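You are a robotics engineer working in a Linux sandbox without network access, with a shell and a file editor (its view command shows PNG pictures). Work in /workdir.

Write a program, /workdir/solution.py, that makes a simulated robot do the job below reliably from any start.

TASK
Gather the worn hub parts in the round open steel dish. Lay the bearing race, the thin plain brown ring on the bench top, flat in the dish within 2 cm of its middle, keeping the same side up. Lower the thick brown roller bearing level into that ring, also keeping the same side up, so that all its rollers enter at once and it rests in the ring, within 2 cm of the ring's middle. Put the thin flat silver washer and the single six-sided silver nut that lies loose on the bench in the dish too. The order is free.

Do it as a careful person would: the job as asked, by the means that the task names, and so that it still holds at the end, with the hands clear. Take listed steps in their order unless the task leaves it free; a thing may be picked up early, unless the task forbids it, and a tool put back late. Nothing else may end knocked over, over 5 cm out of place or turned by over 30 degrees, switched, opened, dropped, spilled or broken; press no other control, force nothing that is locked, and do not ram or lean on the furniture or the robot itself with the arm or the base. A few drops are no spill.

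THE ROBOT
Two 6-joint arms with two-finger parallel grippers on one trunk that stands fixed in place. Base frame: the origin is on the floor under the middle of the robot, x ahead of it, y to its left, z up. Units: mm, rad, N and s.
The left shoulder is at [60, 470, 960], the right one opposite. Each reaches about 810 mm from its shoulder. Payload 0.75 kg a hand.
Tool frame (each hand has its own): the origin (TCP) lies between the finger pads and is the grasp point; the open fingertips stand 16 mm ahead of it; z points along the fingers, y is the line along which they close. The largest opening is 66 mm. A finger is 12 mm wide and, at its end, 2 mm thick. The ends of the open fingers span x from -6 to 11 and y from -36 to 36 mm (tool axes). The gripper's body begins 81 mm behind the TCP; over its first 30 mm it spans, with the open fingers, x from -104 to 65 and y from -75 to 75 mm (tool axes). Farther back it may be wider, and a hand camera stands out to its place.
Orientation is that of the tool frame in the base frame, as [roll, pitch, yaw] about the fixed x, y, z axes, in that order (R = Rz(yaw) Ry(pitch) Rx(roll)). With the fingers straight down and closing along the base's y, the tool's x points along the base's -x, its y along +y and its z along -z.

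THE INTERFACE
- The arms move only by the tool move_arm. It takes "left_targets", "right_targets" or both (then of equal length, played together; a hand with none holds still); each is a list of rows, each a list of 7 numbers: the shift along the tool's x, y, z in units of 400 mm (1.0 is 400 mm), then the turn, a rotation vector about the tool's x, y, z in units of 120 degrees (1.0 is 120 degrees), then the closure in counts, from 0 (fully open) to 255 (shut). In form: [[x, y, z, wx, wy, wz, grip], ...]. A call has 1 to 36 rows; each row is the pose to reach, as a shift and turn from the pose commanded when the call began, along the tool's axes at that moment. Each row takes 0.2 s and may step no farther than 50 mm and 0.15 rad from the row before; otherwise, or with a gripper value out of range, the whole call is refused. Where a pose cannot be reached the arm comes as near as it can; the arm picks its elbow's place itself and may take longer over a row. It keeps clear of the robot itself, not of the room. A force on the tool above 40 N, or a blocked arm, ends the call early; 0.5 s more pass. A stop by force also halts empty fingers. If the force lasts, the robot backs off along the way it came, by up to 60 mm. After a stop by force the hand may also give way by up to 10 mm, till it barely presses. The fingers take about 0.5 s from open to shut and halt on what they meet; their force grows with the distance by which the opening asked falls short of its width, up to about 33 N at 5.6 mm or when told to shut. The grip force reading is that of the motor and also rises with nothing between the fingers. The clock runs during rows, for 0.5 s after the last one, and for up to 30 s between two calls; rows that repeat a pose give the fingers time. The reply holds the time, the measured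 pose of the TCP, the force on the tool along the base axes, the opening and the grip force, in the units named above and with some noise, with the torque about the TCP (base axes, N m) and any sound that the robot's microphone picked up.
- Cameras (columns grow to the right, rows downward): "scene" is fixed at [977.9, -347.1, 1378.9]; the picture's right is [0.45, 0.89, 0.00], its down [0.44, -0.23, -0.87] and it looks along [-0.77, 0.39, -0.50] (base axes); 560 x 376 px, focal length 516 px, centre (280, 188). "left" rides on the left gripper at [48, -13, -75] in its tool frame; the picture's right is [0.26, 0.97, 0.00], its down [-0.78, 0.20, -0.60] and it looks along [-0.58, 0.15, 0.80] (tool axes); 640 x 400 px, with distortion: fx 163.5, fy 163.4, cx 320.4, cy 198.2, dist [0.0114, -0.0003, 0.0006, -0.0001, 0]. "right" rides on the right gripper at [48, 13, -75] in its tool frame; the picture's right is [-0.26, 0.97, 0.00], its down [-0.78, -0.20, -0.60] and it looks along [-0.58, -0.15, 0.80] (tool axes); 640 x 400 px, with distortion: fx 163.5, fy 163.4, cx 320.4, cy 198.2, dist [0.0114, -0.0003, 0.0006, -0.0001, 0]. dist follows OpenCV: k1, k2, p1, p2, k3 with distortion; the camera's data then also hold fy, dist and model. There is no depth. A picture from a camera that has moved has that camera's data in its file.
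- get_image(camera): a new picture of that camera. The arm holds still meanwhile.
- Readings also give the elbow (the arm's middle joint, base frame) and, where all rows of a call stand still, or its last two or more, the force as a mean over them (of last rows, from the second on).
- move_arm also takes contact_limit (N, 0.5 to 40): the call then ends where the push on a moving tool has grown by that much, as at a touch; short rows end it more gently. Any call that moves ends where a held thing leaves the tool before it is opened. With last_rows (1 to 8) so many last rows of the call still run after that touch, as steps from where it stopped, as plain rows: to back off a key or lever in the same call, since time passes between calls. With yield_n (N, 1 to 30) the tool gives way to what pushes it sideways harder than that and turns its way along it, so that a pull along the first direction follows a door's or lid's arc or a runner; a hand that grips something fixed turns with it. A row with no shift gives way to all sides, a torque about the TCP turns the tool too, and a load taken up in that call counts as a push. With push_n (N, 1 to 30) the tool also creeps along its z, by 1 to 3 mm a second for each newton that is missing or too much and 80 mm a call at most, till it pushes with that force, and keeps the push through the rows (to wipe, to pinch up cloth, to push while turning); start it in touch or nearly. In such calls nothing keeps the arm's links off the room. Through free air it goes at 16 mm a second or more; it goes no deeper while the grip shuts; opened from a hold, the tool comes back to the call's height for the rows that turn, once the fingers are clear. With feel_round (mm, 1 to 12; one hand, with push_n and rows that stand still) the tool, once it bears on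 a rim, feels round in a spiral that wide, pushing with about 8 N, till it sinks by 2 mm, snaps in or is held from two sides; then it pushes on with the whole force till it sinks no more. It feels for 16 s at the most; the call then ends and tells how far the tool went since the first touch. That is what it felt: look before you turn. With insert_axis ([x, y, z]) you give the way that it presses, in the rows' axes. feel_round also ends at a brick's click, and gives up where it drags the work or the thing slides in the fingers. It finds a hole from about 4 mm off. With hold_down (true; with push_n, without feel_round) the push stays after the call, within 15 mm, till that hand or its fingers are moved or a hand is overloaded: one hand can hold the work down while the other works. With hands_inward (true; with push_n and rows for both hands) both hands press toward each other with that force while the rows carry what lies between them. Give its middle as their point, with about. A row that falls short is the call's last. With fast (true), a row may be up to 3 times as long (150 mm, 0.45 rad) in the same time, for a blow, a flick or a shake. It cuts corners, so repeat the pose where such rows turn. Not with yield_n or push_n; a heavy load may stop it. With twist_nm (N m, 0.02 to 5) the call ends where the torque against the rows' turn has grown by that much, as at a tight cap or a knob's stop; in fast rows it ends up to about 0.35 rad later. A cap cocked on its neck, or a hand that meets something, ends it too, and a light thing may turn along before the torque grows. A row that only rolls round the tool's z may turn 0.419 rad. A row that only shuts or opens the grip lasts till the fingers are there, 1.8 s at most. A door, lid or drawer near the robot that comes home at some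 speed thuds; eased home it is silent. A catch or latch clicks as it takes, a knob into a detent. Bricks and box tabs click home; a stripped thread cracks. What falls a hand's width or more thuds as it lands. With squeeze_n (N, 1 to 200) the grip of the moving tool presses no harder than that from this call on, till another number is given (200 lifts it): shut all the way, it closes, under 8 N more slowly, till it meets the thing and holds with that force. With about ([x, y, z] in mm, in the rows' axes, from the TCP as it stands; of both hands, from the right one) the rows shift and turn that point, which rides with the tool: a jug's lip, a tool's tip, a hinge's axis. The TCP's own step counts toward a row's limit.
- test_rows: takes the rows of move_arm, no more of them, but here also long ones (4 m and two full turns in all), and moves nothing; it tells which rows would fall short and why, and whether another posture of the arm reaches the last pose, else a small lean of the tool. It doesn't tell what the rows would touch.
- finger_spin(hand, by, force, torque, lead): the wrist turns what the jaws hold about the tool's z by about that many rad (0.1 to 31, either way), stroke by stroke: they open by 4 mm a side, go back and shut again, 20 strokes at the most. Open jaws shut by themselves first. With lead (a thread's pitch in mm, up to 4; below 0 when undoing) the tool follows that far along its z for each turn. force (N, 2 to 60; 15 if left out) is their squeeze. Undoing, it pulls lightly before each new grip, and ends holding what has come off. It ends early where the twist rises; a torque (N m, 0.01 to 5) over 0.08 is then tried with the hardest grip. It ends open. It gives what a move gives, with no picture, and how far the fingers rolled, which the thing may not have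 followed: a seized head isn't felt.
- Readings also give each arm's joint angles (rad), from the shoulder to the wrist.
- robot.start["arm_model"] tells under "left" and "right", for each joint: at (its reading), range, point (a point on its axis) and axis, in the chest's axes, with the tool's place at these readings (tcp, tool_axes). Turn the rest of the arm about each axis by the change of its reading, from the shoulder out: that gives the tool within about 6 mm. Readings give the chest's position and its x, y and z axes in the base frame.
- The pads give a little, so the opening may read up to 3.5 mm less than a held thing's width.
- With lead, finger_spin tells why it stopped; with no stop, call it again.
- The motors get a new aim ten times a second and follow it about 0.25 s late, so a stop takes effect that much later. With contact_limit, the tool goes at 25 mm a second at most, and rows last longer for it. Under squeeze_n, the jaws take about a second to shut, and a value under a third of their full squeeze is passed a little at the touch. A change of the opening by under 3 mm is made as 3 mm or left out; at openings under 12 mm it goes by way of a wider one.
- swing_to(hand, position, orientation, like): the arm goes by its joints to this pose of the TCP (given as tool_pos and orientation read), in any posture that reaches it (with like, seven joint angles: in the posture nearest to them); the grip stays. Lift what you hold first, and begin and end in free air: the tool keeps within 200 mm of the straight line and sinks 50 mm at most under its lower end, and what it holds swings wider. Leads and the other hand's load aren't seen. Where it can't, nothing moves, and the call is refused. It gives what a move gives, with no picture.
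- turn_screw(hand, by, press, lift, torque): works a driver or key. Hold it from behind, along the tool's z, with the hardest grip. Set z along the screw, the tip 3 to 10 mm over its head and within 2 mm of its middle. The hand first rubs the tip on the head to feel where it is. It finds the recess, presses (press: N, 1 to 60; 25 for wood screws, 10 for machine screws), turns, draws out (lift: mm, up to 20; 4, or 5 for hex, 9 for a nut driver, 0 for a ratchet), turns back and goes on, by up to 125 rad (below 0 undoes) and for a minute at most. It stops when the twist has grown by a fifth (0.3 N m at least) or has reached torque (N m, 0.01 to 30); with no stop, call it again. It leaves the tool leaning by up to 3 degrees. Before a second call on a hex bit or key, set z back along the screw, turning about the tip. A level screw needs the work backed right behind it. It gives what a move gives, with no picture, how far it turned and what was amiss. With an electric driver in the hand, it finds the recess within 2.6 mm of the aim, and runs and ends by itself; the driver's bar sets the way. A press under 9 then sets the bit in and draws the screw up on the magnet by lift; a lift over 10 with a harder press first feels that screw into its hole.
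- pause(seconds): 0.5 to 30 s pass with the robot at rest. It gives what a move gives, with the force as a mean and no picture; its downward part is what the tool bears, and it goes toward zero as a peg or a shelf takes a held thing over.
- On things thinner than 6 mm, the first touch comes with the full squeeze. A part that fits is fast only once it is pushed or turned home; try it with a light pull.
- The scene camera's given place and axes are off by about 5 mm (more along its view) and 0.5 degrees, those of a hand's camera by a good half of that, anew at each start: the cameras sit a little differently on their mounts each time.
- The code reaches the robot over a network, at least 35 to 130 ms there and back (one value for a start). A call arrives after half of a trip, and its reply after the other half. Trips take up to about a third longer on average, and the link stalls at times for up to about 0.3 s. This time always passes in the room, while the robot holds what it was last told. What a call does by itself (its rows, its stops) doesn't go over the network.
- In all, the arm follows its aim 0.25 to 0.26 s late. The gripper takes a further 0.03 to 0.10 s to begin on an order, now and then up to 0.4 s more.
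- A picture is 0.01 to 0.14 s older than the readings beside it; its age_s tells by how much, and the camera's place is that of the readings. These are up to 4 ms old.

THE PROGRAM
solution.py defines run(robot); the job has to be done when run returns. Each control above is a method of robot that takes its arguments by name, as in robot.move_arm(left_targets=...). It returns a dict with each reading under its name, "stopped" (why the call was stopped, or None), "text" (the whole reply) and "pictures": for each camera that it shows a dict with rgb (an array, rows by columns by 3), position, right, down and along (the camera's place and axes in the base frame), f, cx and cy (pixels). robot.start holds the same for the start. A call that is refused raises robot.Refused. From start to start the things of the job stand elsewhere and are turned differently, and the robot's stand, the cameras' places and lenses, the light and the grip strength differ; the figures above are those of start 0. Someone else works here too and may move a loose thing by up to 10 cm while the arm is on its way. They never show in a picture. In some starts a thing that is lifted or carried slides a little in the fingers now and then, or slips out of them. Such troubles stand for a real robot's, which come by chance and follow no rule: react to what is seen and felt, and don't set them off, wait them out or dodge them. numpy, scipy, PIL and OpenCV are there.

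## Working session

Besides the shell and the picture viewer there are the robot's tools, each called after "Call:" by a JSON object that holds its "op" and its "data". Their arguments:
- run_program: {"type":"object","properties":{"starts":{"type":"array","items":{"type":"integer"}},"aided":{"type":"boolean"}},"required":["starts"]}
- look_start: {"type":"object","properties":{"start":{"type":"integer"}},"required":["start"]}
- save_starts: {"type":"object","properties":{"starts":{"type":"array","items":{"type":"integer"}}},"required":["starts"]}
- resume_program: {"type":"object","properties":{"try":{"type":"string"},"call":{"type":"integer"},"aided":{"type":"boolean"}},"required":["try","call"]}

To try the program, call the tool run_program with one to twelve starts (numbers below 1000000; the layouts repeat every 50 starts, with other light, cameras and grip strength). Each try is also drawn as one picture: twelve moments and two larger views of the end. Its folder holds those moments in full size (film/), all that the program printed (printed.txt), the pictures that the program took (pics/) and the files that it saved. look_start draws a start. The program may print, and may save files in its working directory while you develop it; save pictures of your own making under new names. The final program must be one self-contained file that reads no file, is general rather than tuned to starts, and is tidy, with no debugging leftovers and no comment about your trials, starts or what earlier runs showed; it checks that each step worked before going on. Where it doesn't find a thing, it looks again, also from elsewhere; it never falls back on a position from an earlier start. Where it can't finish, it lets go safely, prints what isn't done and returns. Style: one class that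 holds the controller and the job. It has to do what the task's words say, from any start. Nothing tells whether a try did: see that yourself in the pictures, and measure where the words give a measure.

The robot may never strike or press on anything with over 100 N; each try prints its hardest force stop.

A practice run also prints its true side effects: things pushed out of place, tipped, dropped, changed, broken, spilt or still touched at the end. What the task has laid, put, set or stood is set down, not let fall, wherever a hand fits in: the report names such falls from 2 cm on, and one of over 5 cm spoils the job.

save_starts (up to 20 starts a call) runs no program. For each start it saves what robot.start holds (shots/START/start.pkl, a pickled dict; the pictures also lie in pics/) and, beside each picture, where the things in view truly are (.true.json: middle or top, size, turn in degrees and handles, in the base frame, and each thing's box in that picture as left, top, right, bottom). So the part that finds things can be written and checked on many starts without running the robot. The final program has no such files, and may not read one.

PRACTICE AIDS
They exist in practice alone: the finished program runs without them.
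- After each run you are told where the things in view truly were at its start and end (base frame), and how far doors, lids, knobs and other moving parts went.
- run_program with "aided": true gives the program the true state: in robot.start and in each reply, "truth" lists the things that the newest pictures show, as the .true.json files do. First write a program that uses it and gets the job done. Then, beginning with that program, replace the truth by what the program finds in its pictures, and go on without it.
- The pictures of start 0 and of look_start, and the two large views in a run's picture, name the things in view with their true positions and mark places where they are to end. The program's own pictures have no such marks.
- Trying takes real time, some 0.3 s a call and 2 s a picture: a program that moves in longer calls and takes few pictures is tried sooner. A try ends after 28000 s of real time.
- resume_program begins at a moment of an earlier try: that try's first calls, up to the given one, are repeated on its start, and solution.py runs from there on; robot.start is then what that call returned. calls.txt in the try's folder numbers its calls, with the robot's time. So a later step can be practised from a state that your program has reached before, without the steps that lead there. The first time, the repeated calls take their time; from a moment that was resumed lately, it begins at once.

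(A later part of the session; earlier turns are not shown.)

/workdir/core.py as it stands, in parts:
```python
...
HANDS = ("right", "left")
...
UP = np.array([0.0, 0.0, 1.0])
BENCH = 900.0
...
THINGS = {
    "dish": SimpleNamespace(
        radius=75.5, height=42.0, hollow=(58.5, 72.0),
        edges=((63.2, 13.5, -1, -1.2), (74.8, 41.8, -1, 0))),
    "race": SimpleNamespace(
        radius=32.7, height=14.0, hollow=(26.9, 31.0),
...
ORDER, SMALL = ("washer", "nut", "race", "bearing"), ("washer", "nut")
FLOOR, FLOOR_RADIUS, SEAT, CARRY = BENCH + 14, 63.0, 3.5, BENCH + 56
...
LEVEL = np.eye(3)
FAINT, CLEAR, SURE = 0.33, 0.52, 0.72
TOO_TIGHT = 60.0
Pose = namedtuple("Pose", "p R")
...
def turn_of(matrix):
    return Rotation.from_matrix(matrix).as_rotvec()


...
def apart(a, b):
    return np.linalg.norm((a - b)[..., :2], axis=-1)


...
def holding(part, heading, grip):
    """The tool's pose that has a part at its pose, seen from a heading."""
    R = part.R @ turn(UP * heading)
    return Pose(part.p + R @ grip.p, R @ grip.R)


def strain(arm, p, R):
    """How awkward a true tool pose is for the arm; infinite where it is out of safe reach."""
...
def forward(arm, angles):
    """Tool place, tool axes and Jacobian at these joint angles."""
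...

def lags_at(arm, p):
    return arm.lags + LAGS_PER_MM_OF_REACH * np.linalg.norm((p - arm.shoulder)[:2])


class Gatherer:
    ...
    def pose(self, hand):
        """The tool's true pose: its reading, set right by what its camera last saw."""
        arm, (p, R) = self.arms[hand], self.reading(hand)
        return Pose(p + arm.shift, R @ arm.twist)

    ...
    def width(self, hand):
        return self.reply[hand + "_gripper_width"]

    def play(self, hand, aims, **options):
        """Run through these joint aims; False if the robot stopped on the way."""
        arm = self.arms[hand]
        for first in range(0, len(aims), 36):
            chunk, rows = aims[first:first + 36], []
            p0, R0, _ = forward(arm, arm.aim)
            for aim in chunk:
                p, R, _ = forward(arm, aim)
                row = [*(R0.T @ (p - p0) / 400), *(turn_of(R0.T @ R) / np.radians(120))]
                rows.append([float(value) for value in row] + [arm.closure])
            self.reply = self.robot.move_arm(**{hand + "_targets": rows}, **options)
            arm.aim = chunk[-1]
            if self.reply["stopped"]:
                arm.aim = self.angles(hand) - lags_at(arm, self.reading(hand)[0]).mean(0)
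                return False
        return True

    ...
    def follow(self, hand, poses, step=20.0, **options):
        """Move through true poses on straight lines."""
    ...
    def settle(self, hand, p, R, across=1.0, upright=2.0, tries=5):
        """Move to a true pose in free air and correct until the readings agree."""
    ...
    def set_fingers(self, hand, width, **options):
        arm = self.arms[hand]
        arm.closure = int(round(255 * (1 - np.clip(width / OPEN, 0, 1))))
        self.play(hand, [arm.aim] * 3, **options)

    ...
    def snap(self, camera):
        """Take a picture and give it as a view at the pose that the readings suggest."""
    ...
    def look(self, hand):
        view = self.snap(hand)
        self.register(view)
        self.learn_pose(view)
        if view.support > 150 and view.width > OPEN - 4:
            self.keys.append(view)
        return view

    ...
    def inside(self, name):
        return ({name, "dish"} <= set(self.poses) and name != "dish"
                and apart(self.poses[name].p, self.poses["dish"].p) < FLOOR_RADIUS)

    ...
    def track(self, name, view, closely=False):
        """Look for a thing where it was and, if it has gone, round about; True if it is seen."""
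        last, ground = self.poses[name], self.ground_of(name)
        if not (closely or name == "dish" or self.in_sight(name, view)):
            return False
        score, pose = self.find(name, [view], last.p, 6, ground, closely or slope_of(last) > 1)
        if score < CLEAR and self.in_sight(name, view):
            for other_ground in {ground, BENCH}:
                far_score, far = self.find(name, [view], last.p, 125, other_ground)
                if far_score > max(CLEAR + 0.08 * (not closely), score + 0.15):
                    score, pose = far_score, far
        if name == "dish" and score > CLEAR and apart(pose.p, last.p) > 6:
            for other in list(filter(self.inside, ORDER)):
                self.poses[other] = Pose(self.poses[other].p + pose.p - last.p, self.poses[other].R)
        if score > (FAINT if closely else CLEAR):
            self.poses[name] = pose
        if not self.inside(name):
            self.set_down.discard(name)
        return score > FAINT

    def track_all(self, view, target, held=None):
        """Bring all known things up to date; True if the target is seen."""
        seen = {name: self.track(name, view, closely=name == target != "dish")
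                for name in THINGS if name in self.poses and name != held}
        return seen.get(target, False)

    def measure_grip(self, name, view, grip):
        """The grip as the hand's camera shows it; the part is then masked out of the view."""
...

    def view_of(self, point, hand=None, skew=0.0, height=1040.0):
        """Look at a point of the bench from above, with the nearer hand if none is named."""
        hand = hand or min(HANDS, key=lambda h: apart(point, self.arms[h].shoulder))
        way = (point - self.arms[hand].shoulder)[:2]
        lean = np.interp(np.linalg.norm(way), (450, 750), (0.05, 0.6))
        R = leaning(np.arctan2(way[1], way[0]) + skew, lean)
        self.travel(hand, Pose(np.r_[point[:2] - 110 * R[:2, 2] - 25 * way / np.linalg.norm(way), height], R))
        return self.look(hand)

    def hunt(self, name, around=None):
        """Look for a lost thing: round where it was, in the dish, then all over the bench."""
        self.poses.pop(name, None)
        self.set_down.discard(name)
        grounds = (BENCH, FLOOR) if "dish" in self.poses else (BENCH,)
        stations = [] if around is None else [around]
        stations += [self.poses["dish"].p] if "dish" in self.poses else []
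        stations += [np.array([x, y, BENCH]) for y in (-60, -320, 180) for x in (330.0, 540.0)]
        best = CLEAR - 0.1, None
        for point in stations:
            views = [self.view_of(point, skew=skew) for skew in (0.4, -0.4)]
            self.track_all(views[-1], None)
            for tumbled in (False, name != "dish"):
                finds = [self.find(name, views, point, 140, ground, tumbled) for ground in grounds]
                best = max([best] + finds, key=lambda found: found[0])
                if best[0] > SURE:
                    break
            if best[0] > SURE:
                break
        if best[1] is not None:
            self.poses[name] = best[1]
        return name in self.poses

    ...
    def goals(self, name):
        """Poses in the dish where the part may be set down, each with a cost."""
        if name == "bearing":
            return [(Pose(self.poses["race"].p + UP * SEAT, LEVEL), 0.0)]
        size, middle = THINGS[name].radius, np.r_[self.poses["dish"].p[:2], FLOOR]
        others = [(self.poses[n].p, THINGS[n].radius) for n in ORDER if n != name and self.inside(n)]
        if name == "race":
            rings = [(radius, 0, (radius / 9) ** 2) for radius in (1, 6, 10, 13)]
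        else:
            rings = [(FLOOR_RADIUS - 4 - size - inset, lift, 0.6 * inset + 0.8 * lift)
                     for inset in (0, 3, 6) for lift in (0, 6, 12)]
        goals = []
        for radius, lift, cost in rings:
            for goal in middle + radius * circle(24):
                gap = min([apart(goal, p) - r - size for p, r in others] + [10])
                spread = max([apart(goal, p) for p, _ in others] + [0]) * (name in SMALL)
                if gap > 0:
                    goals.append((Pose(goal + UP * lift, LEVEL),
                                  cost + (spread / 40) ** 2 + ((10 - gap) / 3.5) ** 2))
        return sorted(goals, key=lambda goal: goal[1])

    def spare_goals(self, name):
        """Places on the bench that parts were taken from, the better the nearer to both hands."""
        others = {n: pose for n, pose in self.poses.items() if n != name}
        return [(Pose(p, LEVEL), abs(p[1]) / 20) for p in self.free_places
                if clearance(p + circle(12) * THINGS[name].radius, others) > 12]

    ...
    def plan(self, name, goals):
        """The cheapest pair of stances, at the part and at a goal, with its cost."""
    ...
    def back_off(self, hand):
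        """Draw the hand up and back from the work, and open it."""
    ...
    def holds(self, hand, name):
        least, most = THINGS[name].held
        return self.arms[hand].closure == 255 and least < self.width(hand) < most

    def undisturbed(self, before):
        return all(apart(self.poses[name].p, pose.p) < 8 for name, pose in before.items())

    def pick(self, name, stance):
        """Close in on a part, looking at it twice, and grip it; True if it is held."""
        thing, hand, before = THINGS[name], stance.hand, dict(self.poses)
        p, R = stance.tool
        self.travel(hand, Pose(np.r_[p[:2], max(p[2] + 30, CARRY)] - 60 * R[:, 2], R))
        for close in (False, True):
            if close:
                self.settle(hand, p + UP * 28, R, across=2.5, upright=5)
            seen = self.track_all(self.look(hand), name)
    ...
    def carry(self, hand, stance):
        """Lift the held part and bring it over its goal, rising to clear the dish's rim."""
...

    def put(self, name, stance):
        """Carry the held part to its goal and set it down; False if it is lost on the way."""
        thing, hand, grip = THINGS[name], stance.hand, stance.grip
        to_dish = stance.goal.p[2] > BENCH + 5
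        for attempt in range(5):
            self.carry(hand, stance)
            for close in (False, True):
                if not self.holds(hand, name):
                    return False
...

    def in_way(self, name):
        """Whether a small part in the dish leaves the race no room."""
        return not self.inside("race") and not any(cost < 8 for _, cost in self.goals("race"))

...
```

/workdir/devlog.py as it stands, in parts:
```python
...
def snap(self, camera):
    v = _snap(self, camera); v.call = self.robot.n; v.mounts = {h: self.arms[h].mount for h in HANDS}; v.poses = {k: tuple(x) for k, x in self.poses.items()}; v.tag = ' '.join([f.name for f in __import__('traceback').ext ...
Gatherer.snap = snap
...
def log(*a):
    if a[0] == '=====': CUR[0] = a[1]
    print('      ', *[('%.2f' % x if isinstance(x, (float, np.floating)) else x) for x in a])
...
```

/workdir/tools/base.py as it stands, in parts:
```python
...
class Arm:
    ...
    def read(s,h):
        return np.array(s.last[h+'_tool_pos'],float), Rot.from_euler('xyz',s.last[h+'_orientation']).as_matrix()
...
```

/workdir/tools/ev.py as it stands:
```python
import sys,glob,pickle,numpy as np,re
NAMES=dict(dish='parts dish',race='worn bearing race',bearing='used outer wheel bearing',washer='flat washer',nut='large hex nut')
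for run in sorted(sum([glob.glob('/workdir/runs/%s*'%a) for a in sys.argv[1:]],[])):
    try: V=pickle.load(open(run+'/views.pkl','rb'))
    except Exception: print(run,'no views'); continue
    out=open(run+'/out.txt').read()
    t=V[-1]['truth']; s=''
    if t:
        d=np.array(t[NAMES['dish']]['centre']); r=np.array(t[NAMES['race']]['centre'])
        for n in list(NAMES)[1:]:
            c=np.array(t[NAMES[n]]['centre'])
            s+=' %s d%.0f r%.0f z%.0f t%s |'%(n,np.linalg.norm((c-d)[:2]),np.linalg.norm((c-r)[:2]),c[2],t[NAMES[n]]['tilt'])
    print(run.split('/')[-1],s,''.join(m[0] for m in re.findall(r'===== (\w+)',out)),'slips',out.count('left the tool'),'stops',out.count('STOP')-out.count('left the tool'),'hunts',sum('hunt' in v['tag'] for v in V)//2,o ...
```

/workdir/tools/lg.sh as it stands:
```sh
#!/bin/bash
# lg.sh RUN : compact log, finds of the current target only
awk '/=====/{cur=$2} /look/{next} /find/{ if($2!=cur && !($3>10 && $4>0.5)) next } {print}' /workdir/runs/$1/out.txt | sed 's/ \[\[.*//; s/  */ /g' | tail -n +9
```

```bash
cd /workdir && python3 - <<'EOF'
s=open('core.py').read()
def rep(a,b,n=1):
    global s
    assert s.count(a)==n,(a,s.count(a))
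    s=s.replace(a,b)
def between(a,b,new):
    global s
    i=s.index(a); j=s.index(b,i); s=s[:i]+new+s[j:]
rep('''def lags_at(''','''def short_steps(arm, first, last):
    """Joint aims from after the first to the last, near enough together for one row each."""
    (p0, R0, _), (p1, R1, _) = forward(arm, first), forward(arm, last)
    if np.linalg.norm(p1 - p0) < 46 and np.linalg.norm(turn_of(R0.T @ R1)) < 0.14:
        return [last]
    middle = (first + last) / 2
    return short_steps(arm, first, middle) + short_steps(arm, middle, last)


def lags_at(''')
rep('''        arm = self.arms[hand]
        for first in range(0, len(aims), 36):''','''        arm = self.arms[hand]
        aims = [aim for pair in zip([arm.aim] + aims, aims) for aim in short_steps(arm, *pair)]
        for first in range(0, len(aims), 36):''')
rep("max(CLEAR + 0.08 * (not closely), score + 0.15)","max(CLEAR + 0.06, score + 0.15)")
rep("for radius in (1, 6, 10, 13)]","for radius in (1, 6, 9, 12)]")
between("    def undisturbed(","    def pick(",'''    def undisturbed(self, before):
        return all(apart(self.poses[name].p, p) < 8 and self.poses[name].R[:, 2] @ R[:, 2] > 0.99
                   for name, (p, R) in before.items())

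''')
between("    def put(","    def in_way(",'''    def lower(self, name, stance, come_what_may):
        """From over its goal, look, aim and lower the held part; True once it stands there."""
        hand, to_dish = stance.hand, stance.goal.p[2] > BENCH + 5
        for close in (False, True):
            if not self.holds(hand, name):
                return False
            view, before = self.look(hand), dict(self.poses)
            stance.grip = self.measure_grip(name, view, stance.grip)
            seen = self.track_all(view, "dish") or self.track("dish", self.scene_view())
            if to_dish and name == "bearing":
                stance.goal = self.goals(name)[0][0]
            p, R = holding(stance.goal, stance.heading, stance.grip)
            ready = self.undisturbed(before) and strain(self.arms[hand], p, R) < np.inf
            if not (come_what_may or ready and (seen or close or not to_dish)):
                return False
            if not close:
                self.settle(hand, p + UP * (CARRY - stance.goal.p[2]), R, across=3.5, upright=8)
                self.settle(hand, p + UP * (15 if name == "bearing" else 8), R, across=1.6, upright=3.5)
        if apart(self.pose(hand).p, p) > 2.5:
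            self.settle(hand, np.r_[p[:2], self.pose(hand).p[2]], R, across=1.6, upright=3.5)
        self.follow(hand, [(p - UP * 2.5, R)], step=4.0, free=False)
        log("down", self.pose(hand).p - p)
        return self.holds(hand, name) and (come_what_may or self.pose(hand).p[2] < p[2] + 6.5)

    def put(self, name, stance):
        """Set the held part down at its goal, or else on the bench; False if it is lost."""
        thing, hand = THINGS[name], stance.hand
        for attempt in range(6):
            self.carry(hand, stance)
            if self.lower(name, stance, come_what_may=attempt == 5):
                self.set_fingers(hand, max(thing.release, self.width(hand) + 5))
                self.poses[name] = Pose(np.r_[stance.goal.p[:2], min(stance.goal.p[2], FLOOR)], LEVEL)
                return True
            if not self.holds(hand, name):
                break
            again = self.stance(hand, name, self.goals(name), stance.grip, thing.release, 40)
            if again.cost > TOO_TIGHT or attempt > 2:
                again = self.stance(hand, name, self.spare_goals(name), stance.grip, thing.release, 40)
            stance = again if again.cost < np.inf else stance
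        return False

    def confirm(self, name, hand):
        """Whether a part is seen where it was set down, from here or from either side."""
        return self.track_all(self.look(hand), name) or any(
            self.track_all(self.view_of(self.poses[name].p, skew), name) for skew in (0.4, -0.4))

    def move(self, name):
        """One try at taking a part to its place, or to where the other hand can take it."""
        cost, pick, put = self.plan(name, self.goals(name))
        if cost > TOO_TIGHT and name in SMALL and self.inside(name) and not self.in_way(name):
            self.set_down.add(name)
            return
        if cost > TOO_TIGHT and not self.inside(name):
            relay = self.plan(name, self.spare_goals(name))
            if relay[0] < TOO_TIGHT and apart(relay[2].goal.p, self.poses[name].p) > 30:
                cost, pick, put = relay
        if pick is None or not self.pick(name, pick):
            return
        if not self.inside(name):
            self.free_places.append(np.r_[self.poses[name].p[:2], BENCH])
        del self.poses[name]
        self.set_down.discard(name)
        placed = self.put(name, put)
        last = self.pose(pick.hand).p
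        self.back_off(pick.hand)
        found = placed and self.confirm(name, pick.hand) or self.hunt(name, around=last)
        if placed and found and self.inside(name):
            self.set_down.add(name)

''')
rep('''    def view_of(self, point, hand=None, skew=0.0, height=1040.0):
        """Look at a point of the bench from above, with the nearer hand if none is named."""
        hand = hand or min(HANDS, key=lambda h: apart(point, self.arms[h].shoulder))''','''    def scene_view(self):
        view = self.snap("scene")
        view.p, view.R = self.keys[0].p, self.keys[0].R
        return view

    def view_of(self, point, skew):
        """Look at a point of the bench from above and a little aside, with the nearer hand."""
        hand = min(HANDS, key=lambda h: apart(point, self.arms[h].shoulder))''')
rep("np.linalg.norm(way), height], R))","np.linalg.norm(way), 1040], R))")
rep("self.view_of(point, skew=skew)","self.view_of(point, skew)")
open('core.py','w').write(s)
s=open('devlog.py').read()
rep("('survey', 'pick', 'put', 'hunt', 'move')","('survey', 'pick', 'put', 'hunt', 'move', 'confirm')")
open('devlog.py','w').write(s)
EOF
python3 -c "import core" && cat core.py devlog.py > solution.py
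```

```text
(no output)
```

Call:
{"op": "run_program", "data": {"starts": [5,0,8,11,12,13], "aided": true}}

```text
start 5: the program ran to its end; ended at 242 s after 152 calls; force stops 0; side effects: none; picture: runs/012_start5/film.png
truly, at the start (base frame, mm): worn bearing race middle [468.0, 108.0, 907.0], turned -123.0 degrees; dish top [457.0, -48.0, 914.0], turned 83.0 degrees; used outer wheel bearing middle [355.0, -248.0, 908.0], turned 155.0 degrees; flat washer middle [316.0, 82.0, 901.0], turned 87.0 degrees; parts dish middle [457.0, -48.0, 921.0], turned 83.0 degrees; large hex nut middle [320.0, -100.0, 905.0], turned -90.0 degrees; hand ratchet middle [500.0, 318.0, 910.0], turned -90.0 degrees; short socket middle [591.0, -396.0, 918.0], turned -103.0 degrees; short socket middle [583.0, -424.0, 918.0], turned -105.0 degrees; deep socket middle [658.0, -321.0, 935.0], turned 95.0 degrees; deep socket middle [664.0, -300.0, 935.0], turned 15.0 degrees; deep socket middle [669.0, -280.0, 935.0], turned 45.0 degrees; deep socket middle [652.0, -342.0, 935.0], turned 25.0 degrees; battery pack middle [630.0, 199.0, 921.0], turned 97.0 degrees; deep socket middle [644.0, -364.0, 935.0], turned 65.0 degrees; short socket middle [574.0, -450.0, 918.0], turned -109.0 degrees
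truly, at the end (base frame, mm): worn bearing race middle [460.0, -46.0, 921.0], turned -115.0 degrees; dish top [457.0, -48.0, 914.0], turned 83.0 degrees; used outer wheel bearing middle [460.0, -46.0, 926.0], turned 150.0 degrees; flat washer middle [491.0, -14.0, 915.0], turned 62.0 degrees; parts dish middle [457.0, -48.0, 921.0], turned 83.0 degrees; large hex nut middle [448.0, -4.0, 919.0], turned -31.0 degrees; grease brush middle [349.0, 463.0, 904.0], turned -89.0 degrees; hand ratchet drive square middle [500.0, 410.0, 921.0], turned to -0.0 degrees (shut 0.0, open 360.0); hand ratchet middle [500.0, 318.0, 910.0], turned -90.0 degrees; red shop rag middle [380.0, 629.0, 903.0], its own corners [[261.0, 744.0, 901.0], [266.0, 517.0, 901.0], [499.0, 518.0, 901.0], [500.0, 744.0, 901.0]], 97% lying open; short socket middle [568.0, -474.0, 918.0], turned -35.0 degrees; short socket middle [560.0, -495.0, 917.0], turned -139.0 degrees; short socket middle [574.0, -450.0, 918.0], turned -109.0 degrees; short socket middle [554.0, -516.0, 917.0], turned -107.0 degrees; short socket middle [583.0, -424.0, 918.0], turned -105.0 degrees; short socket middle [591.0, -396.0, 918.0], turned -103.0 degrees
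truly, parts that move: universal joint head turns from -28 (shut) to 28 (open) degrees: 13 at the start, 13 to 13 on the way, 13 at the end; hand ratchet drive square turns from 0 (shut) to 360 (open) degrees: -0 at the start, -0 to -0 on the way, -0 at the end; hand ratchet reverse lever turns from -30 (shut) to 30 (open) degrees: -30 at the start, -30 to -30 on the way, -30 at the end; cordless ratchet trigger slides from 0 (shut) to 4 (open) mm: -0 at the start, -0 to -0 on the way, -0 at the end; cordless ratchet reverse lever turns from -30 (shut) to 30 (open) degrees: -30 at the start, -30 to -30 on the way, -30 at the end; cordless ratchet drive square turns from 0 (shut) to 360 (open) degrees: 0 at the start, 0 to 0 on the way, 0 at the end
All parts are in the dish.

start 0: the program ran to its end; ended at 366 s after 212 calls; force stops 0; side effects: old bearing was dropped, not set down; picture: runs/012_start0/film.png
truly, at the start (base frame, mm): worn bearing race middle [333.0, 105.0, 907.0], turned -114.0 degrees; dish top [530.0, -3.0, 914.0], turned 25.0 degrees; used outer wheel bearing middle [338.0, -158.0, 908.0], turned -13.0 degrees; flat washer middle [385.0, 13.0, 901.0], turned 57.0 degrees; parts dish middle [530.0, -3.0, 921.0], turned 25.0 degrees; large hex nut middle [370.0, -100.0, 905.0], turned -90.0 degrees; hand ratchet middle [550.0, 318.0, 910.0], turned -90.0 degrees; hand ratchet reverse lever middle [546.0, 381.0, 919.0], turned to -30.0 degrees (shut -30.0, open 30.0); grease brush middle [398.0, 463.0, 904.0], turned -89.0 degrees
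truly, at the end (base frame, mm): worn bearing race middle [517.0, -21.0, 921.0], turned -178.0 degrees; dish top [531.0, -3.0, 914.0], turned 24.0 degrees; used outer wheel bearing middle [511.0, 27.0, 931.0], turned 47.0 degrees; flat washer middle [572.0, 21.0, 915.0], turned 55.0 degrees; parts dish middle [531.0, -3.0, 921.0], turned 24.0 degrees; large hex nut middle [557.0, -46.0, 919.0], turned -44.0 degrees; grease brush middle [398.0, 463.0, 904.0], turned -89.0 degrees; hand ratchet reverse lever middle [546.0, 381.0, 919.0], turned to -30.0 degrees (shut -30.0, open 30.0); hand ratchet middle [550.0, 318.0, 910.0], turned -90.0 degrees; red shop rag middle [430.0, 629.0, 903.0], its own corners [[311.0, 744.0, 901.0], [316.0, 517.0, 901.0], [549.0, 518.0, 901.0], [550.0, 744.0, 901.0]], 97% lying open; short socket middle [610.0, -495.0, 917.0], turned -139.0 degrees; short socket middle [618.0, -474.0, 918.0], turned -35.0 degrees; short socket middle [604.0, -516.0, 917.0], turned -107.0 degrees; short socket middle [625.0, -450.0, 918.0], turned -109.0 degrees; short socket middle [599.0, -536.0, 917.0], turned -131.0 degrees; short socket middle [633.0, -424.0, 918.0], turned -105.0 degrees
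truly, parts that move: hand ratchet reverse lever turns from -30 (shut) to 30 (open) degrees: -30 at the start, -30 to -30 on the way, -30 at the end; universal joint head turns from -28 (shut) to 28 (open) degrees: 13 at the start, 13 to 13 on the way, 13 at the end; hand ratchet drive square turns from 0 (shut) to 360 (open) degrees: -0 at the start, -0 to -0 on the way, -0 at the end; cordless ratchet trigger slides from 0 (shut) to 4 (open) mm: -0 at the start, -0 to -0 on the way, -0 at the end; cordless ratchet reverse lever turns from -30 (shut) to 30 (open) degrees: -30 at the start, -30 to -30 on the way, -30 at the end; cordless ratchet drive square turns from 0 (shut) to 360 (open) degrees: 0 at the start, 0 to 0 on the way, 0 at the end
Not in place: race, bearing

start 8: the program ran to its end; ended at 150 s after 93 calls; force stops 0; side effects: none; picture: runs/012_start8/film.png
truly, at the start (base frame, mm): worn bearing race middle [336.0, 223.0, 907.0], turned -2.0 degrees; dish top [460.0, 120.0, 914.0], turned -90.0 degrees; used outer wheel bearing middle [434.0, -30.0, 908.0], turned -54.0 degrees; flat washer middle [271.0, 134.0, 901.0], turned 102.0 degrees; parts dish middle [460.0, 120.0, 921.0], turned -90.0 degrees; large hex nut middle [320.0, 50.0, 905.0], turned -90.0 degrees; hand ratchet middle [500.0, 468.0, 910.0], turned -90.0 degrees; battery pack middle [630.0, 349.0, 921.0], turned 97.0 degrees; cordless ratchet trigger middle [630.0, 440.0, 946.0], slid to -0.0 (shut 0.0, open 4.0); grease brush middle [348.0, 613.0, 904.0], turned -89.0 degrees; short socket middle [591.0, -246.0, 918.0], turned -103.0 degrees; short socket middle [583.0, -274.0, 918.0], turned -105.0 degrees; short socket middle [575.0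, -300.0, 918.0], turned -109.0 degrees; cordless ratchet middle [630.0, 489.0, 921.0], turned 100.0 degrees; deep socket middle [658.0, -171.0, 935.0], turned 95.0 degrees; deep socket middle [652.0, -192.0, 935.0], turned 25.0 degrees
truly, at the end (base frame, mm): worn bearing race middle [453.0, 121.0, 921.0], turned -3.0 degrees; dish top [460.0, 120.0, 914.0], turned -90.0 degrees; used outer wheel bearing middle [453.0, 121.0, 926.0], turned -43.0 degrees; flat washer middle [494.0, 86.0, 915.0], turned 125.0 degrees; parts dish middle [460.0, 120.0, 921.0], turned -90.0 degrees; large hex nut middle [508.0, 119.0, 919.0], turned -58.0 degrees; short socket middle [543.0, -406.0, 917.0], turned -111.0 degrees; short socket middle [549.0, -386.0, 917.0], turned -131.0 degrees; short socket middle [554.0, -366.0, 917.0], turned -107.0 degrees; short socket middle [560.0, -345.0, 917.0], turned -139.0 degrees; short socket middle [568.0, -324.0, 918.0], turned -35.0 degrees; short socket middle [575.0, -300.0, 918.0], turned -109.0 degrees; short socket middle [583.0, -274.0, 918.0], turned -105.0 degrees; deep socket middle [619.0, -292.0, 935.0], turned -85.0 degrees; battery pack middle [630.0, 349.0, 921.0], turned 97.0 degrees; short socket middle [591.0, -246.0, 918.0], turned -103.0 degrees
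truly, parts that move: cordless ratchet trigger slides from 0 (shut) to 4 (open) mm: -0 at the start, -0 to -0 on the way, -0 at the end; hand ratchet reverse lever turns from -30 (shut) to 30 (open) degrees: -30 at the start, -30 to -30 on the way, -30 at the end
All parts are in the dish.

start 11: the program ran to its end; ended at 155 s after 90 calls; force stops 0; side effects: none; picture: runs/012_start11/film.png
truly, at the start (base frame, mm): worn bearing race middle [312.0, 107.0, 907.0], turned -37.0 degrees; dish top [479.0, 66.0, 914.0], turned -80.0 degrees; used outer wheel bearing middle [392.0, -286.0, 908.0], turned -149.0 degrees; flat washer middle [356.0, -11.0, 901.0], turned 46.0 degrees; parts dish middle [479.0, 66.0, 921.0], turned -80.0 degrees; large hex nut middle [320.0, -100.0, 905.0], turned -90.0 degrees; hand ratchet middle [500.0, 318.0, 910.0], turned -90.0 degrees; short socket middle [591.0, -396.0, 918.0], turned -103.0 degrees; battery pack middle [630.0, 199.0, 921.0], turned 97.0 degrees; deep socket middle [669.0, -280.0, 935.0], turned 45.0 degrees; deep socket middle [658.0, -321.0, 935.0], turned 95.0 degrees; deep socket middle [664.0, -300.0, 935.0], turned 15.0 degrees; short socket middle [583.0, -424.0, 918.0], turned -105.0 degrees; deep socket middle [652.0, -342.0, 935.0], turned 25.0 degrees; deep socket middle [644.0, -364.0, 935.0], turned 65.0 degrees; short socket middle [574.0, -450.0, 918.0], turned -109.0 degrees
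truly, at the end (base frame, mm): worn bearing race middle [479.0, 75.0, 921.0], turned -18.0 degrees; dish top [479.0, 66.0, 914.0], turned -80.0 degrees; used outer wheel bearing middle [479.0, 75.0, 926.0], turned -105.0 degrees; flat washer middle [512.0, 33.0, 915.0], turned 62.0 degrees; parts dish middle [479.0, 66.0, 921.0], turned -80.0 degrees; large hex nut middle [530.0, 66.0, 919.0], turned -25.0 degrees; hand ratchet middle [500.0, 318.0, 910.0], turned -90.0 degrees; short socket middle [568.0, -474.0, 918.0], turned -35.0 degrees; short socket middle [560.0, -495.0, 917.0], turned -139.0 degrees; short socket middle [574.0, -450.0, 918.0], turned -109.0 degrees; short socket middle [583.0, -424.0, 918.0], turned -105.0 degrees; short socket middle [591.0, -396.0, 918.0], turned -103.0 degrees; socket tray middle [604.0, -418.0, 919.0], turned -105.0 degrees; deep socket middle [618.0, -442.0, 935.0], turned -85.0 degrees; deep socket middle [628.0, -415.0, 935.0], turned -113.0 degrees; deep socket middle [636.0, -388.0, 935.0], turned -83.0 degrees
truly, parts that move: hand ratchet drive square turns from 0 (shut) to 360 (open) degrees: -0 at the start, -0 to -0 on the way, -0 at the end; cordless ratchet trigger slides from 0 (shut) to 4 (open) mm: -0 at the start, -0 to -0 on the way, -0 at the end; hand ratchet reverse lever turns from -30 (shut) to 30 (open) degrees: -30 at the start, -30 to -30 on the way, -30 at the end
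All parts are in the dish.

start 12: the program ran to its end; ended at 159 s after 93 calls; force stops 0; side effects: none; picture: runs/012_start12/film.png
truly, at the start (base frame, mm): worn bearing race middle [342.0, 2.0, 907.0], turned -123.0 degrees; dish top [506.0, -90.0, 914.0], turned 14.0 degrees; used outer wheel bearing middle [421.0, -364.0, 908.0], turned 60.0 degrees; flat washer middle [340.0, -82.0, 901.0], turned -84.0 degrees; parts dish middle [506.0, -90.0, 921.0], turned 14.0 degrees; large hex nut middle [370.0, -150.0, 905.0], turned -90.0 degrees; grease brush middle [399.0, 413.0, 904.0], turned -89.0 degrees; red shop rag middle [430.0, 579.0, 903.0], its own corners [[311.0, 694.0, 901.0], [316.0, 467.0, 901.0], [549.0, 468.0, 901.0], [550.0, 694.0, 901.0]], 97% lying open; hand ratchet drive square middle [550.0, 360.0, 921.0], turned to -0.0 degrees (shut 0.0, open 360.0); hub dust cap middle [610.0, 580.0, 920.0], turned -90.0 degrees; hand ratchet middle [550.0, 268.0, 910.0], turned -90.0 degrees; short socket middle [641.0, -446.0, 918.0], turned -103.0 degrees; short socket middle [633.0, -474.0, 918.0], turned -105.0 degrees; short socket middle [624.0, -500.0, 918.0], turned -109.0 degrees; cordless ratchet drive square middle [680.0, 400.0, 931.0], turned to 0.0 degrees (shut 0.0, open 360.0); short socket middle [618.0, -524.0, 918.0], turned -35.0 degrees
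truly, at the end (base frame, mm): worn bearing race middle [513.0, -77.0, 921.0], turned -137.0 degrees; dish top [506.0, -90.0, 914.0], turned 15.0 degrees; used outer wheel bearing middle [513.0, -77.0, 926.0], turned 86.0 degrees; flat washer middle [486.0, -128.0, 915.0], turned -76.0 degrees; parts dish middle [506.0, -90.0, 921.0], turned 15.0 degrees; large hex nut middle [458.0, -90.0, 919.0], turned -115.0 degrees; grease brush middle [399.0, 413.0, 904.0], turned -89.0 degrees; red shop rag middle [430.0, 579.0, 903.0], its own corners [[311.0, 694.0, 901.0], [316.0, 467.0, 901.0], [549.0, 468.0, 901.0], [550.0, 694.0, 901.0]], 97% lying open; hand ratchet drive square middle [550.0, 360.0, 921.0], turned to -0.0 degrees (shut 0.0, open 360.0); hand ratchet reverse lever middle [546.0, 331.0, 919.0], turned to -30.0 degrees (shut -30.0, open 30.0); hand ratchet middle [550.0, 268.0, 910.0], turned -90.0 degrees; short socket middle [624.0, -500.0, 918.0], turned -109.0 degrees; short socket middle [633.0, -474.0, 918.0], turned -105.0 degrees; short socket middle [641.0, -446.0, 918.0], turned -103.0 degrees; hub dust cap middle [610.0, 580.0, 920.0], turned -90.0 degrees; socket tray middle [654.0, -468.0, 919.0], turned -105.0 degrees
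truly, parts that move: hand ratchet drive square turns from 0 (shut) to 360 (open) degrees: -0 at the start, -0 to -0 on the way, -0 at the end; cordless ratchet drive square turns from 0 (shut) to 360 (open) degrees: 0 at the start, 0 to 0 on the way, 0 at the end; cordless ratchet reverse lever turns from -30 (shut) to 30 (open) degrees: -30 at the start, -30 to -30 on the way, -30 at the end; cordless ratchet trigger slides from 0 (shut) to 4 (open) mm: -0 at the start, -0 to -0 on the way, -0 at the end; hand ratchet reverse lever turns from -30 (shut) to 30 (open) degrees: -30 at the start, -30 to -30 on the way, -30 at the end; universal joint head turns from -28 (shut) to 28 (open) degrees: 13 at the start, 13 to 13 on the way, 13 at the end
All parts are in the dish.

start 13: the program ran to its end; ended at 166 s after 105 calls; force stops 0; side effects: none; picture: runs/012_start13/film.png
truly, at the start (base frame, mm): worn bearing race middle [462.0, 5.0, 907.0], turned 7.0 degrees; dish top [467.0, -142.0, 914.0], turned 95.0 degrees; used outer wheel bearing middle [300.0, -275.0, 908.0], turned -48.0 degrees; flat washer middle [308.0, -25.0, 901.0], turned 70.0 degrees; parts dish middle [467.0, -142.0, 921.0], turned 95.0 degrees; large hex nut middle [320.0, -200.0, 905.0], turned -90.0 degrees; red shop rag middle [380.0, 529.0, 903.0], its own corners [[261.0, 644.0, 901.0], [266.0, 417.0, 901.0], [499.0, 418.0, 901.0], [500.0, 644.0, 901.0]], 97% lying open; grease brush middle [349.0, 363.0, 904.0], turned -89.0 degrees; hub dust cap middle [560.0, 530.0, 920.0], turned -90.0 degrees; hand ratchet drive square middle [500.0, 310.0, 921.0], turned to -0.0 degrees (shut 0.0, open 360.0); hand ratchet reverse lever middle [496.0,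 281.0, 919.0], turned to -30.0 degrees (shut -30.0, open 30.0); hub dust cap middle [580.0, 620.0, 920.0], turned -90.0 degrees; cordless ratchet drive square middle [630.0, 350.0, 931.0], turned to 0.0 degrees (shut 0.0, open 360.0); hand ratchet middle [500.0, 218.0, 910.0], turned -90.0 degrees; short socket middle [591.0, -496.0, 918.0], turned -103.0 degrees; short socket middle [583.0, -524.0, 918.0], turned -105.0 degrees
truly, at the end (base frame, mm): worn bearing race middle [465.0, -145.0, 921.0], turned -2.0 degrees; dish top [467.0, -142.0, 914.0], turned 94.0 degrees; used outer wheel bearing middle [465.0, -145.0, 926.0], turned -48.0 degrees; parts dish middle [467.0, -142.0, 921.0], turned 94.0 degrees; grease brush middle [349.0, 363.0, 904.0], turned -89.0 degrees; red shop rag middle [380.0, 529.0, 903.0], its own corners [[261.0, 644.0, 901.0], [266.0, 417.0, 901.0], [499.0, 418.0, 901.0], [500.0, 644.0, 901.0]], 97% lying open; hand ratchet drive square middle [500.0, 310.0, 921.0], turned to -0.0 degrees (shut 0.0, open 360.0); hand ratchet reverse lever middle [496.0, 281.0, 919.0], turned to -30.0 degrees (shut -30.0, open 30.0); hand ratchet middle [500.0, 218.0, 910.0], turned -90.0 degrees; hub dust cap middle [560.0, 530.0, 920.0], turned -90.0 degrees; short socket middle [591.0, -496.0, 918.0], turned -103.0 degrees; short socket middle [583.0, -524.0, 918.0], turned -105.0 degrees; cordless ratchet drive square middle [630.0, 350.0, 931.0], turned to 0.0 degrees (shut 0.0, open 360.0); cordless ratchet reverse lever middle [626.0, 319.0, 929.0], turned to -30.0 degrees (shut -30.0, open 30.0); socket tray middle [604.0, -518.0, 919.0], turned -105.0 degrees; deep socket middle [636.0, -488.0, 935.0], turned -83.0 degrees
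truly, parts that move: hand ratchet drive square turns from 0 (shut) to 360 (open) degrees: -0 at the start, -0 to -0 on the way, -0 at the end; hand ratchet reverse lever turns from -30 (shut) to 30 (open) degrees: -30 at the start, -30 to -30 on the way, -30 at the end; cordless ratchet drive square turns from 0 (shut) to 360 (open) degrees: 0 at the start, 0 to 0 on the way, 0 at the end; cordless ratchet trigger slides from 0 (shut) to 4 (open) mm: -0 at the start, -0 to -0 on the way, -0 at the end; cordless ratchet reverse lever turns from -30 (shut) to 30 (open) degrees: -30 at the start, -30 to -30 on the way, -30 at the end
All parts are in the dish.
```

```bash
cd /workdir && python3 tools/ev.py 012
```

```text
012_start0  race d23 r0 z921 t0 | bearing d36 r48 z931 t22 | washer d48 r69 z915 t0 | nut d50 r47 z919 t0 | wnrrrbbbrrrrr slips 4 stops 0 hunts 11 Not in place: race, bearing
012_start11  race d9 r0 z921 t0 | bearing d9 r0 z926 t1 | washer d47 r53 z915 t0 | nut d51 r52 z919 t0 | wnrb slips 0 stops 0 hunts 0 All parts are in the dish.
012_start12  race d15 r0 z921 t0 | bearing d15 r0 z926 t1 | washer d43 r58 z915 t0 | nut d48 r57 z919 t0 | wnrbb slips 0 stops 0 hunts 0 All parts are in the dish.
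012_start13  race d4 r0 z921 t0 | bearing d4 r0 z926 t3 | washer d46 r50 z915 t0 | nut d48 r51 z919 t0 | wwnrbb slips 0 stops 0 hunts 1 All parts are in the dish.
012_start5  race d4 r0 z921 t0 | bearing d4 r0 z926 t1 | washer d48 r45 z915 t0 | nut d45 r44 z919 t0 | wnrbbb slips 1 stops 0 hunts 2 All parts are in the dish.
012_start8  race d7 r0 z921 t0 | bearing d7 r0 z926 t2 | washer d48 r54 z915 t0 | nut d48 r55 z919 t0 | wnrb slips 0 stops 0 hunts 0 All parts are in the dish.
```

```bash
cd /workdir && tools/lg.sh 012_start0 | sed -n '/===== race 1/,$p' | grep -v " nu \|find race 140" | cut -c1-110 | head -150
```

```text
 ===== race 1
 plan race 4.06 ('right', array([33., 33.]), '0.9 3.2')
 63 t102 l to [ 330. 400. 1100.] err [-0.3 1.1 -0. ] [ 0. -0.7 0. ] el 1.79 F [13 -4 7] w 66.0 0.2
 64 t107 r to [ 344.6 61. 1006.3] err [-1.4 0.2 0.7] [-0.1 0.5 -0.2] el 1.15 F [ -9 -20 -4] w 66.0 0.1
 find race 6 0.86 [333.2 105.3 900. ] 0.00
 66 t110 r to [359.2 90.1 949.4] err [-0.3 0.1 -1.2] [ 0. 0.3 -0. ] el 1.08 F [-12 -21 -3] w 66.0 0.0
 find race 6 0.83 [333. 105.2 900. ] 0.00
 69 t113 r to [359. 90. 921.4] err [-1.3 1.1 0.6] [0.2 0.2 0. ] el 1.13 F [3 5 7] w 24.0 0.1
 closed 5.80 32.90 [1.5 0.4 1.5]
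 STOP 73 move_arm stopped in row 10 (right hand): the held thing left the tool; the commanded pose is now the 
 73 t119 r to [529.2 -26.8 977.4] err [-97.4 67.1 -4. ] [-0.6 0.1 22.7] el 1.03 F [-3 -5 -2] w 0.0 25.4
 74 t122 r to [ 410.1 16.4 1037.9] err [ 0.8 0.8 -7. ] [-0.3 0.4 -0.1] el 1.06 F [16 21 4] w 0.0 25.8
 76 t127 r to [ 330. -400. 1100.] err [-2.4 0.8 1. ] [-0.3 -0.4 0.2] el 1.77 F [11 4 7] w 66.0 0.1
 77 t131 l to [ 389.4 72. 1040. ] err [-1.6 0.4 -2.5] [-0. 0.8 -0.1] el 1.13 F [-12 19 -10] w 66.0 0.0
 79 t134 l to [ 406.5 86.8 1040. ] err [ 2.3 1.7 -2.9] [-0.2 0.2 0.3] el 1.13 F [-17 16 -9] w 66.0 0.1
 ===== race 2
 plan race 3.78 ('left', array([33., 33.]), '1.4 2.4')
 81 t138 l to [ 411.2 102. 1006.3] err [-0.4 0.5 -7.8] [0.4 0.4 0.1] el 1.62 F [ 15 -13 3] w 66.0 0.0
 find race 6 0.89 [394.2 59.2 900. ] 0.00
 83 t140 l to [421.7 71.5 949.4] err [ 1.6 2.5 -2.5] [0.3 0.4 0.1] el 1.59 F [-12 11 0] w 66.0 0.1
 find race 6 0.87 [394.3 59.2 900. ] 0.00
 87 t145 l to [421.8 71.5 921.4] err [-1.9 -1.1 -1.2] [-0.4 0. -0.4] el 1.65 F [ 3 -2 7] w 24.0 0.1
 closed 6.00 33.10 [ 0.7 -0.2 -0.5]
 STOP 93 move_arm stopped in row 8 (left hand): the held thing left the tool; the commanded pose is now the me
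 93 t152 l to [540.6 23.9 977.4] err [-78. 30.7 -3. ] [ 0.1 0.5 -16.2] el 1.36 F [ 5 -4 2] w 0.0 26.0
 94 t155 l to [ 447.5 83.3 1038.9] err [ 3.1 1.7 -4.4] [0.2 0.3 0.3] el 1.36 F [ 4 -5 -6] w 0.0 26.3
 96 t159 l to [ 416.7 84.7 1040. ] err [-1.3 1.5 -0.3] [-0. -0. 0.1] el 1.10 F [-15 18 -10] w 66.0 0.0
 98 t163 l to [ 434. 101.5 1040. ] err [ 0.6 0.3 -1.3] [ 0.1 -0. 0.5] el 1.10 F [-17 13 -8] w 66.0 0.1
 ===== race 3
 plan race 3.77 ('left', array([33., 33.]), '1.3 2.5')
 100 t166 l to [ 402.1 84.1 1006.3] err [ 2. -1.5 -2.4] [0.4 0.3 0.1] el 1.56 F [ 15 -13 3] w 66.0 0.1
 find race 6 0.89 [383.7 41.7 900. ] 0.00
 102 t169 l to [411.6 53. 949.4] err [ 1.3 -3.4 0.5] [-0.2 -0.1 -0.4] el 1.54 F [-8 8 2] w 66.0 0.0
 find race 6 0.83 [383.7 41.5 900. ] 0.00
 106 t173 l to [411.6 52.8 921.4] err [-0.9 0.1 -1.3] [-0.1 -0.1 -0.3] el 1.61 F [ 3 -2 6] w 24.0 0.1
 closed 6.60 33.20 [-0.9 -0.6 -1.6]
 108 t178 l to [531.9 27.4 977.4] err [-2.6 0.1 -4.5] [-0.1 0.6 0.2] el 0.87 F [-20 23 -7] w 6.6 33.4
 grip race 0.63 [0.1 1.1 1.9] [-1.1 0.8 -0. ]
 111 t182 l to [530.8 26.3 941.9] err [-2.2 -0.2 -6.3] [ 0.3 0.2 -0.4] el 0.99 F [ 5 -5 6] w 6.6 32.9
 grip race 0.65 [ 0.2 -0.1 -0.4] [0. 0.4 0. ]
 find dish 125 0.51 [530. -1.7 900. ] 0.00
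 114 t184 l to [530.6 26.5 931.8] err [ 0. -1. 2.7] [-0.3 0.1 -0. ] el 1.01 F [ 19 -23 2] w 6.6 32.9
 down [ 0. -1. 0.2]
 116 t189 l to [ 500.1 40. 1034.3] err [-1.7 0. -1.4] [-0.3 0.2 0.2] el 0.98 F [ 19 -22 5] w 12.6 0.2
 find race 6 0.95 [521.1 -1.8 914. ] 0.00
 ===== bearing 1
 plan bearing 2.73 ('left', array([39., 39.]), '1.7 1.0')
 119 t194 l to [ 320.8 -119.8 1003.2] err [ 0.9 -0.1 5.7] [-0.8 0.3 0.3] el 1.01 F [-11 24 -6] w 66.0 0.0
 find bearing 6 0.81 [ 337.7 -157.1 900. ] 0.00
 121 t197 l to [ 336.3 -153.8 954.6] err [-3.6 0.3 -0. ] [-0.2 0.5 -0.1] el 0.86 F [-11 27 -4] w 66.0 0.1
 find bearing 6 0.84 [ 337.6 -156.9 900. ] 0.00
 126 t203 l to [ 336.2 -153.7 926.6] err [-0.9 1.5 0.2] [0.2 0.3 0.3] el 0.91 F [ 2 -6 6] w 66.0 0.0
 closed 55.40 32.80 [-0.3 -1.4 1.7]
 STOP 131 move_arm stopped in row 7 (left hand): the held thing left the tool; the commanded pose is now the m
 131 t209 l to [518.6 0.7 982.6] err [-152.3 -129.2 6.2] [ -0.7 -0.4 -16.9] el 0.86 F [ 6 -11 4] w 0.0 25.7
 132 t211 l to [ 348.7 -94.4 1048.9] err [ 0.8 -0.1 -0.5] [-0.1 0.2 -0. ] el 0.98 F [ 12 -25 5] w 0.0 26.2
 134 t217 l to [ 330. 400. 1100.] err [3.2 0.6 4.4] [ 1.2 -1.4 0.1] el 1.77 F [ 2 -2 -8] w 65.6 0.1
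 135 t220 r to [ 347.3 -154. 1040. ] err [-4. 0.4 -3.6] [0. 0.8 0.2] el 1.40 F [-10 -12 -6] w 66.0 0.0
 137 t224 r to [ 343.1 -150.2 1040. ] err [ 0.6 2. -3.6] [ 0.4 0.6 -0.2] el 1.41 F [-1 -3 -8] w 66.0 0.1
 find bearing 140 0.95 [ 344.3 -149.4 900. ] 0.00
 find bearing 140 0.24 [499.8 -2.4 914. ] 0.00
 ===== bearing 2
 plan bearing 2.28 ('left', array([39., 39.]), '1.2 1.1')
 139 t228 r to [ 330. -400. 1100.] err [-0.8 -1.3 -1.5] [-0.5 0.4 -0.1] el 1.77 F [10 4 3] w 66.0 0.2
 140 t233 l to [ 327.1 -111.8 1003.2] err [-1.8 1.7 -9.4] [ 0.8 0.2 -0.4] el 1.08 F [-7 17 -2] w 65.6 0.0
 find bearing 6 0.79 [ 344.3 -149.5 900. ] 0.00
 142 t236 l to [ 342.8 -146.3 954.6] err [ 1.2 2.2 -7.8] [ 0.7 0.7 -0. ] el 0.89 F [-13 27 -3] w 65.6 0.1
 find bearing 6 0.86 [ 344.3 -149.4 900. ] 0.00
 146 t240 l to [ 342.8 -146.2 926.6] err [-2.1 -0.2 -5.2] [ 0.5 0.2 -0.1] el 0.95 F [ 3 -5 8] w 65.6 0.1
 closed 55.30 32.60 [ 1.2 0.7 -1. ]
 149 t247 l to [518.6 0.7 982.6] err [ 2.5 -1.4 -1.3] [ 0.6 -0. 0. ] el 0.98 F [-20 21 -7] w 55.3 32.9
 grip bearing 0.80 [-1.3 0.2 1.9] [ 0.7 -0.9 0. ]
 151 t249 l to [519.9 -0.4 957.2] err [ 1.7 -0.2 -0.7] [ 0.8 -0.2 0.1] el 1.02 F [ 2 -4 6] w 55.3 33.0
 grip bearing 0.81 [ 0.2 0. -0. ] [-0.1 -0.2 0. ]
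 156 t255 l to [520. -0.8 939.7] err [ 3.5 -0.5 6. ] [-0.2 -0.7 0.1] el 1.05 F [ 10 -12 12] w 55.3 32.7
 down [ 3.5 -0.5 3.5]
 158 t260 l to [ 496.8 25.3 1033. ] err [ 0.4 -1.1 -4.5] [-0.3 0.3 0.3] el 1.09 F [ 19 -19 4] w 66.0 0.0
 find bearing 6 0.80 [525.9 -3.8 917.5] 0.00
 ===== bearing 3
 plan bearing 2.10 ('left', array([39., 39.]), '1.0 1.1')
 161 t263 l to [ 497. 25.6 1020.7] err [-0.3 -0.6 -1.5] [ 0.3 -0. -0. ] el 1.14 F [ 20 -20 4] w 66.0 0.0
 find bearing 6 0.81 [525.9 -3.7 917.5] 0.00
 163 t266 l to [523.5 -1.2 972.1] err [-0.1 -0.8 3.6] [-0. -0.3 -0. ] el 0.99 F [-20 19 -4] w 66.0 0.1
 find bearing 6 0.84 [525.8 -3.6 917.5] 0.00
 166 t270 l to [523.3 -1.1 944.1] err [2.2 0.8 2.5] [-0.1 -0.4 -0.1] el 1.06 F [ 4 -3 6] w 66.0 0.1
 closed 55.40 33.50 [ 1.1 -0. 1.4]
 169 t274 l to [518.9 0.3 982.6] err [ 1.3 -0.6 -5.4] [ 0.5 0.1 -0.2] el 1.00 F [ 22 -22 0] w 55.4 33.2
 grip bearing 0.83 [-2. 0.4 -0.4] [ 1.5 -0.7 0. ]
 172 t277 l to [525.1 -1.2 959.5] err [ 0.2 0.3 -4.6] [0.5 0.3 0.1] el 1.00 F [ 6 -7 5] w 55.4 33.5
 grip bearing 0.85 [ 0.1 0.1 -0. ] [ 0.1 -0.1 0. ]
 STOP 175 move_arm stopped in row 4 (left hand): the held thing left the tool; the commanded pose is now the m
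 175 t280 l to [525. -1.4 942. ] err [ 0.8 0.9 10.7] [ 0.1 0.5 -0.1] el 1.01 F [-12 13 -6] w 13.3 33.4
 down [0.8 0.9 8.2]
 176 t283 l to [ 501.2 27.1 1033.3] err [ 1.2 -0.3 -9.2] [0.4 0.3 0.2] el 1.07 F [ 20 -20 3] w 13.3 33.0
 178 t288 l to [ 330. 400. 1100.] err [-2.6 -1.3 5.4] [ 1. -1. 0.3] el 1.77 F [10 -4 5] w 65.6 0.1
 179 t292 r to [ 490.8 -61.4 1040. ] err [ 2.8 -0.5 -9.6] [-0.4 0.5 -0.4] el 0.77 F [-23 -18 -11] w 66.0 0.0
 181 t296 r to [ 465.1 -35.8 1040. ] err [-1. 0.4 -3.3] [ 0.1 0.9 -0. ] el 0.82 F [-18 -22 -12] w 66.0 0.1
 find bearing 140 0.19 [593.4 125.3 900. ] 0.00
 find bearing 140 0.46 [502.2 -32.3 914. ] 0.00
 find bearing 140 0.16 [472.3 -39.2 917.1] 33.67
 find bearing 140 0.61 [509.5 23.5 924.1] 22.09
 183 t302 r to [ 493.8 -63.5 1040. ] err [ 3.8 -5.2 -2.9] [-0.2 0.1 -0.5] el 0.78 F [-24 -17 -11] w 66.0 0.1
 185 t306 r to [ 468.1 -37.8 1040. ] err [ 0.5 0.4 -0.8] [ 0.4 0.5 -0.1] el 0.82 F [-16 -21 -9] w 66.0 0.0
 find bearing 140 0.12 [484.5 -42.8 900. ] 0.00
 find bearing 140 0.44 [502. -31.8 914. ] 0.00
 find bearing 140 0.14 [515.6 -57.7 917.3] 38.66
 find bearing 140 0.62 [509.6 23.4 924.2] 22.16
 187 t313 r to [ 313.8 -94.3 1040. ] err [-0.3 2. -7. ] [-0.4 1.1 0.3] el 1.32 F [13 16 4] w 66.0 0.1
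 189 t317 r to [ 304.9 -88.5 1040. ] err [ 1.2 -0.1 -0.1] [0.3 0.2 0.4] el 1.34 F [ 0 -2 -9] w 66.0 0.1
 find bearing 140 0.21 [ 236.5 -116.5 900. ] 0.00
 find bearing 140 0.21 [ 236.5 -116.5 900. ] 0.00
 191 t321 r to [ 502.6 -112.9 1040. ] err [ 1. -2.9 -1.5] [-0.4 -0. -0.2] el 0.90 F [-22 -15 -11] w 66.0 0.1
 193 t325 r to [ 481.9 -88.6 1040. ] err [1. 1.8 0.6] [0.2 0.1 0. ] el 0.93 F [-12 -12 -5] w 66.0 0.0
 find bearing 140 0.17 [408.2 -27.3 900. ] 0.00
 find bearing 140 0.47 [504.9 -35.6 914. ] 0.00
 find bearing 140 0.19 [515.2 -60.6 906.3] 15.41
 find bearing 140 0.47 [504.9 -35.6 914. ] 0.00
 195 t332 r to [ 304.8 -336.5 1040. ] err [ 1.1 -1.2 -0.3] [ 0. 0.1 -0.1] el 1.94 F [11 6 5] w 66.0 0.0
 197 t336 r to [ 302.7 -332.7 1040. ] err [-0.3 -0.9 0.4] [-0.7 -0.2 -0. ] el 1.95 F [10 4 6] w 66.0 0.0
 find bearing 140 0.15 [ 229.4 -288. 900. ] 0.00
 find bearing 140 0.15 [ 229.4 -288. 900. ] 0.00
 199 t340 r to [ 503.9 -337.8 1040. ] err [-1.3 -1.4 0.1] [-0.7 -0.4 -0.2] el 1.29 F [-18 -4 -9] w 66.0 0.1
 201 t343 r to [ 500.1 -325.9 1040. ] err [ 0.5 -0.5 -0.6] [-0.7 -0.1 0.3] el 1.30 F [-18 -7 -9] w 66.0 0.1
 find bearing 140 0.33 [ 664.2 -332.4 900. ] 0.00
 find bearing 140 0.33 [ 664.2 -332.4 900. ] 0.00
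 203 t347 r to [ 330. -400. 1100.] err [-2.2 1.8 1.1] [-0.3 0.2 -0.2] el 1.77 F [12 4 7] w 66.0 0.0
 204 t349 l to [ 308. 200.6 1040. ] err [ 2.6 -2. 1.2] [-0.5 -0.7 0. ] el 1.64 F [-9 12 -7] w 65.6 0.0
 206 t353 l to [ 311.1 203.5 1040. ] err [2.5 3.3 0.3] [-0. -0.4 0.4] el 1.65 F [-11 10 -8] w 65.6 0.2
 find bearing 140 0.24 [355.5 228.9 900. ] 0.00
 find bearing 140 0.24 [355.5 228.9 900. ] 0.00
 208 t358 l to [ 491.3 196.9 1040. ] err [ 0.3 2.6 -1. ] [ 0. -0.1 0.2] el 1.17 F [-11 7 -2] w 65.6 0.0
 210 t361 l to [ 502.4 215.2 1040. ] err [ 1. -0.7 0.7] [ 0.7 -0.2 0.1] el 1.14 F [-20 10 -10] w 65.6 0.0
 find bearing 140 0.19 [592.7 155.9 900. ] 0.00
 find bearing 140 0.19 [592.7 155.9 900. ] 0.00
 ===== race 4
 plan race inf None
 ===== race 5
 plan race inf None
 ===== race 6
 plan race inf None
 ===== race 7
 plan race inf None
 ===== race 8
 plan race inf None
 212 t366 l to [ 330. 400. 1100.] err [-1. -1.7 3.8] [ 0.7 -0.7 0. ] el 1.78 F [11 -4 6] w 65.6 0.1
Not in place: race, bearing
```

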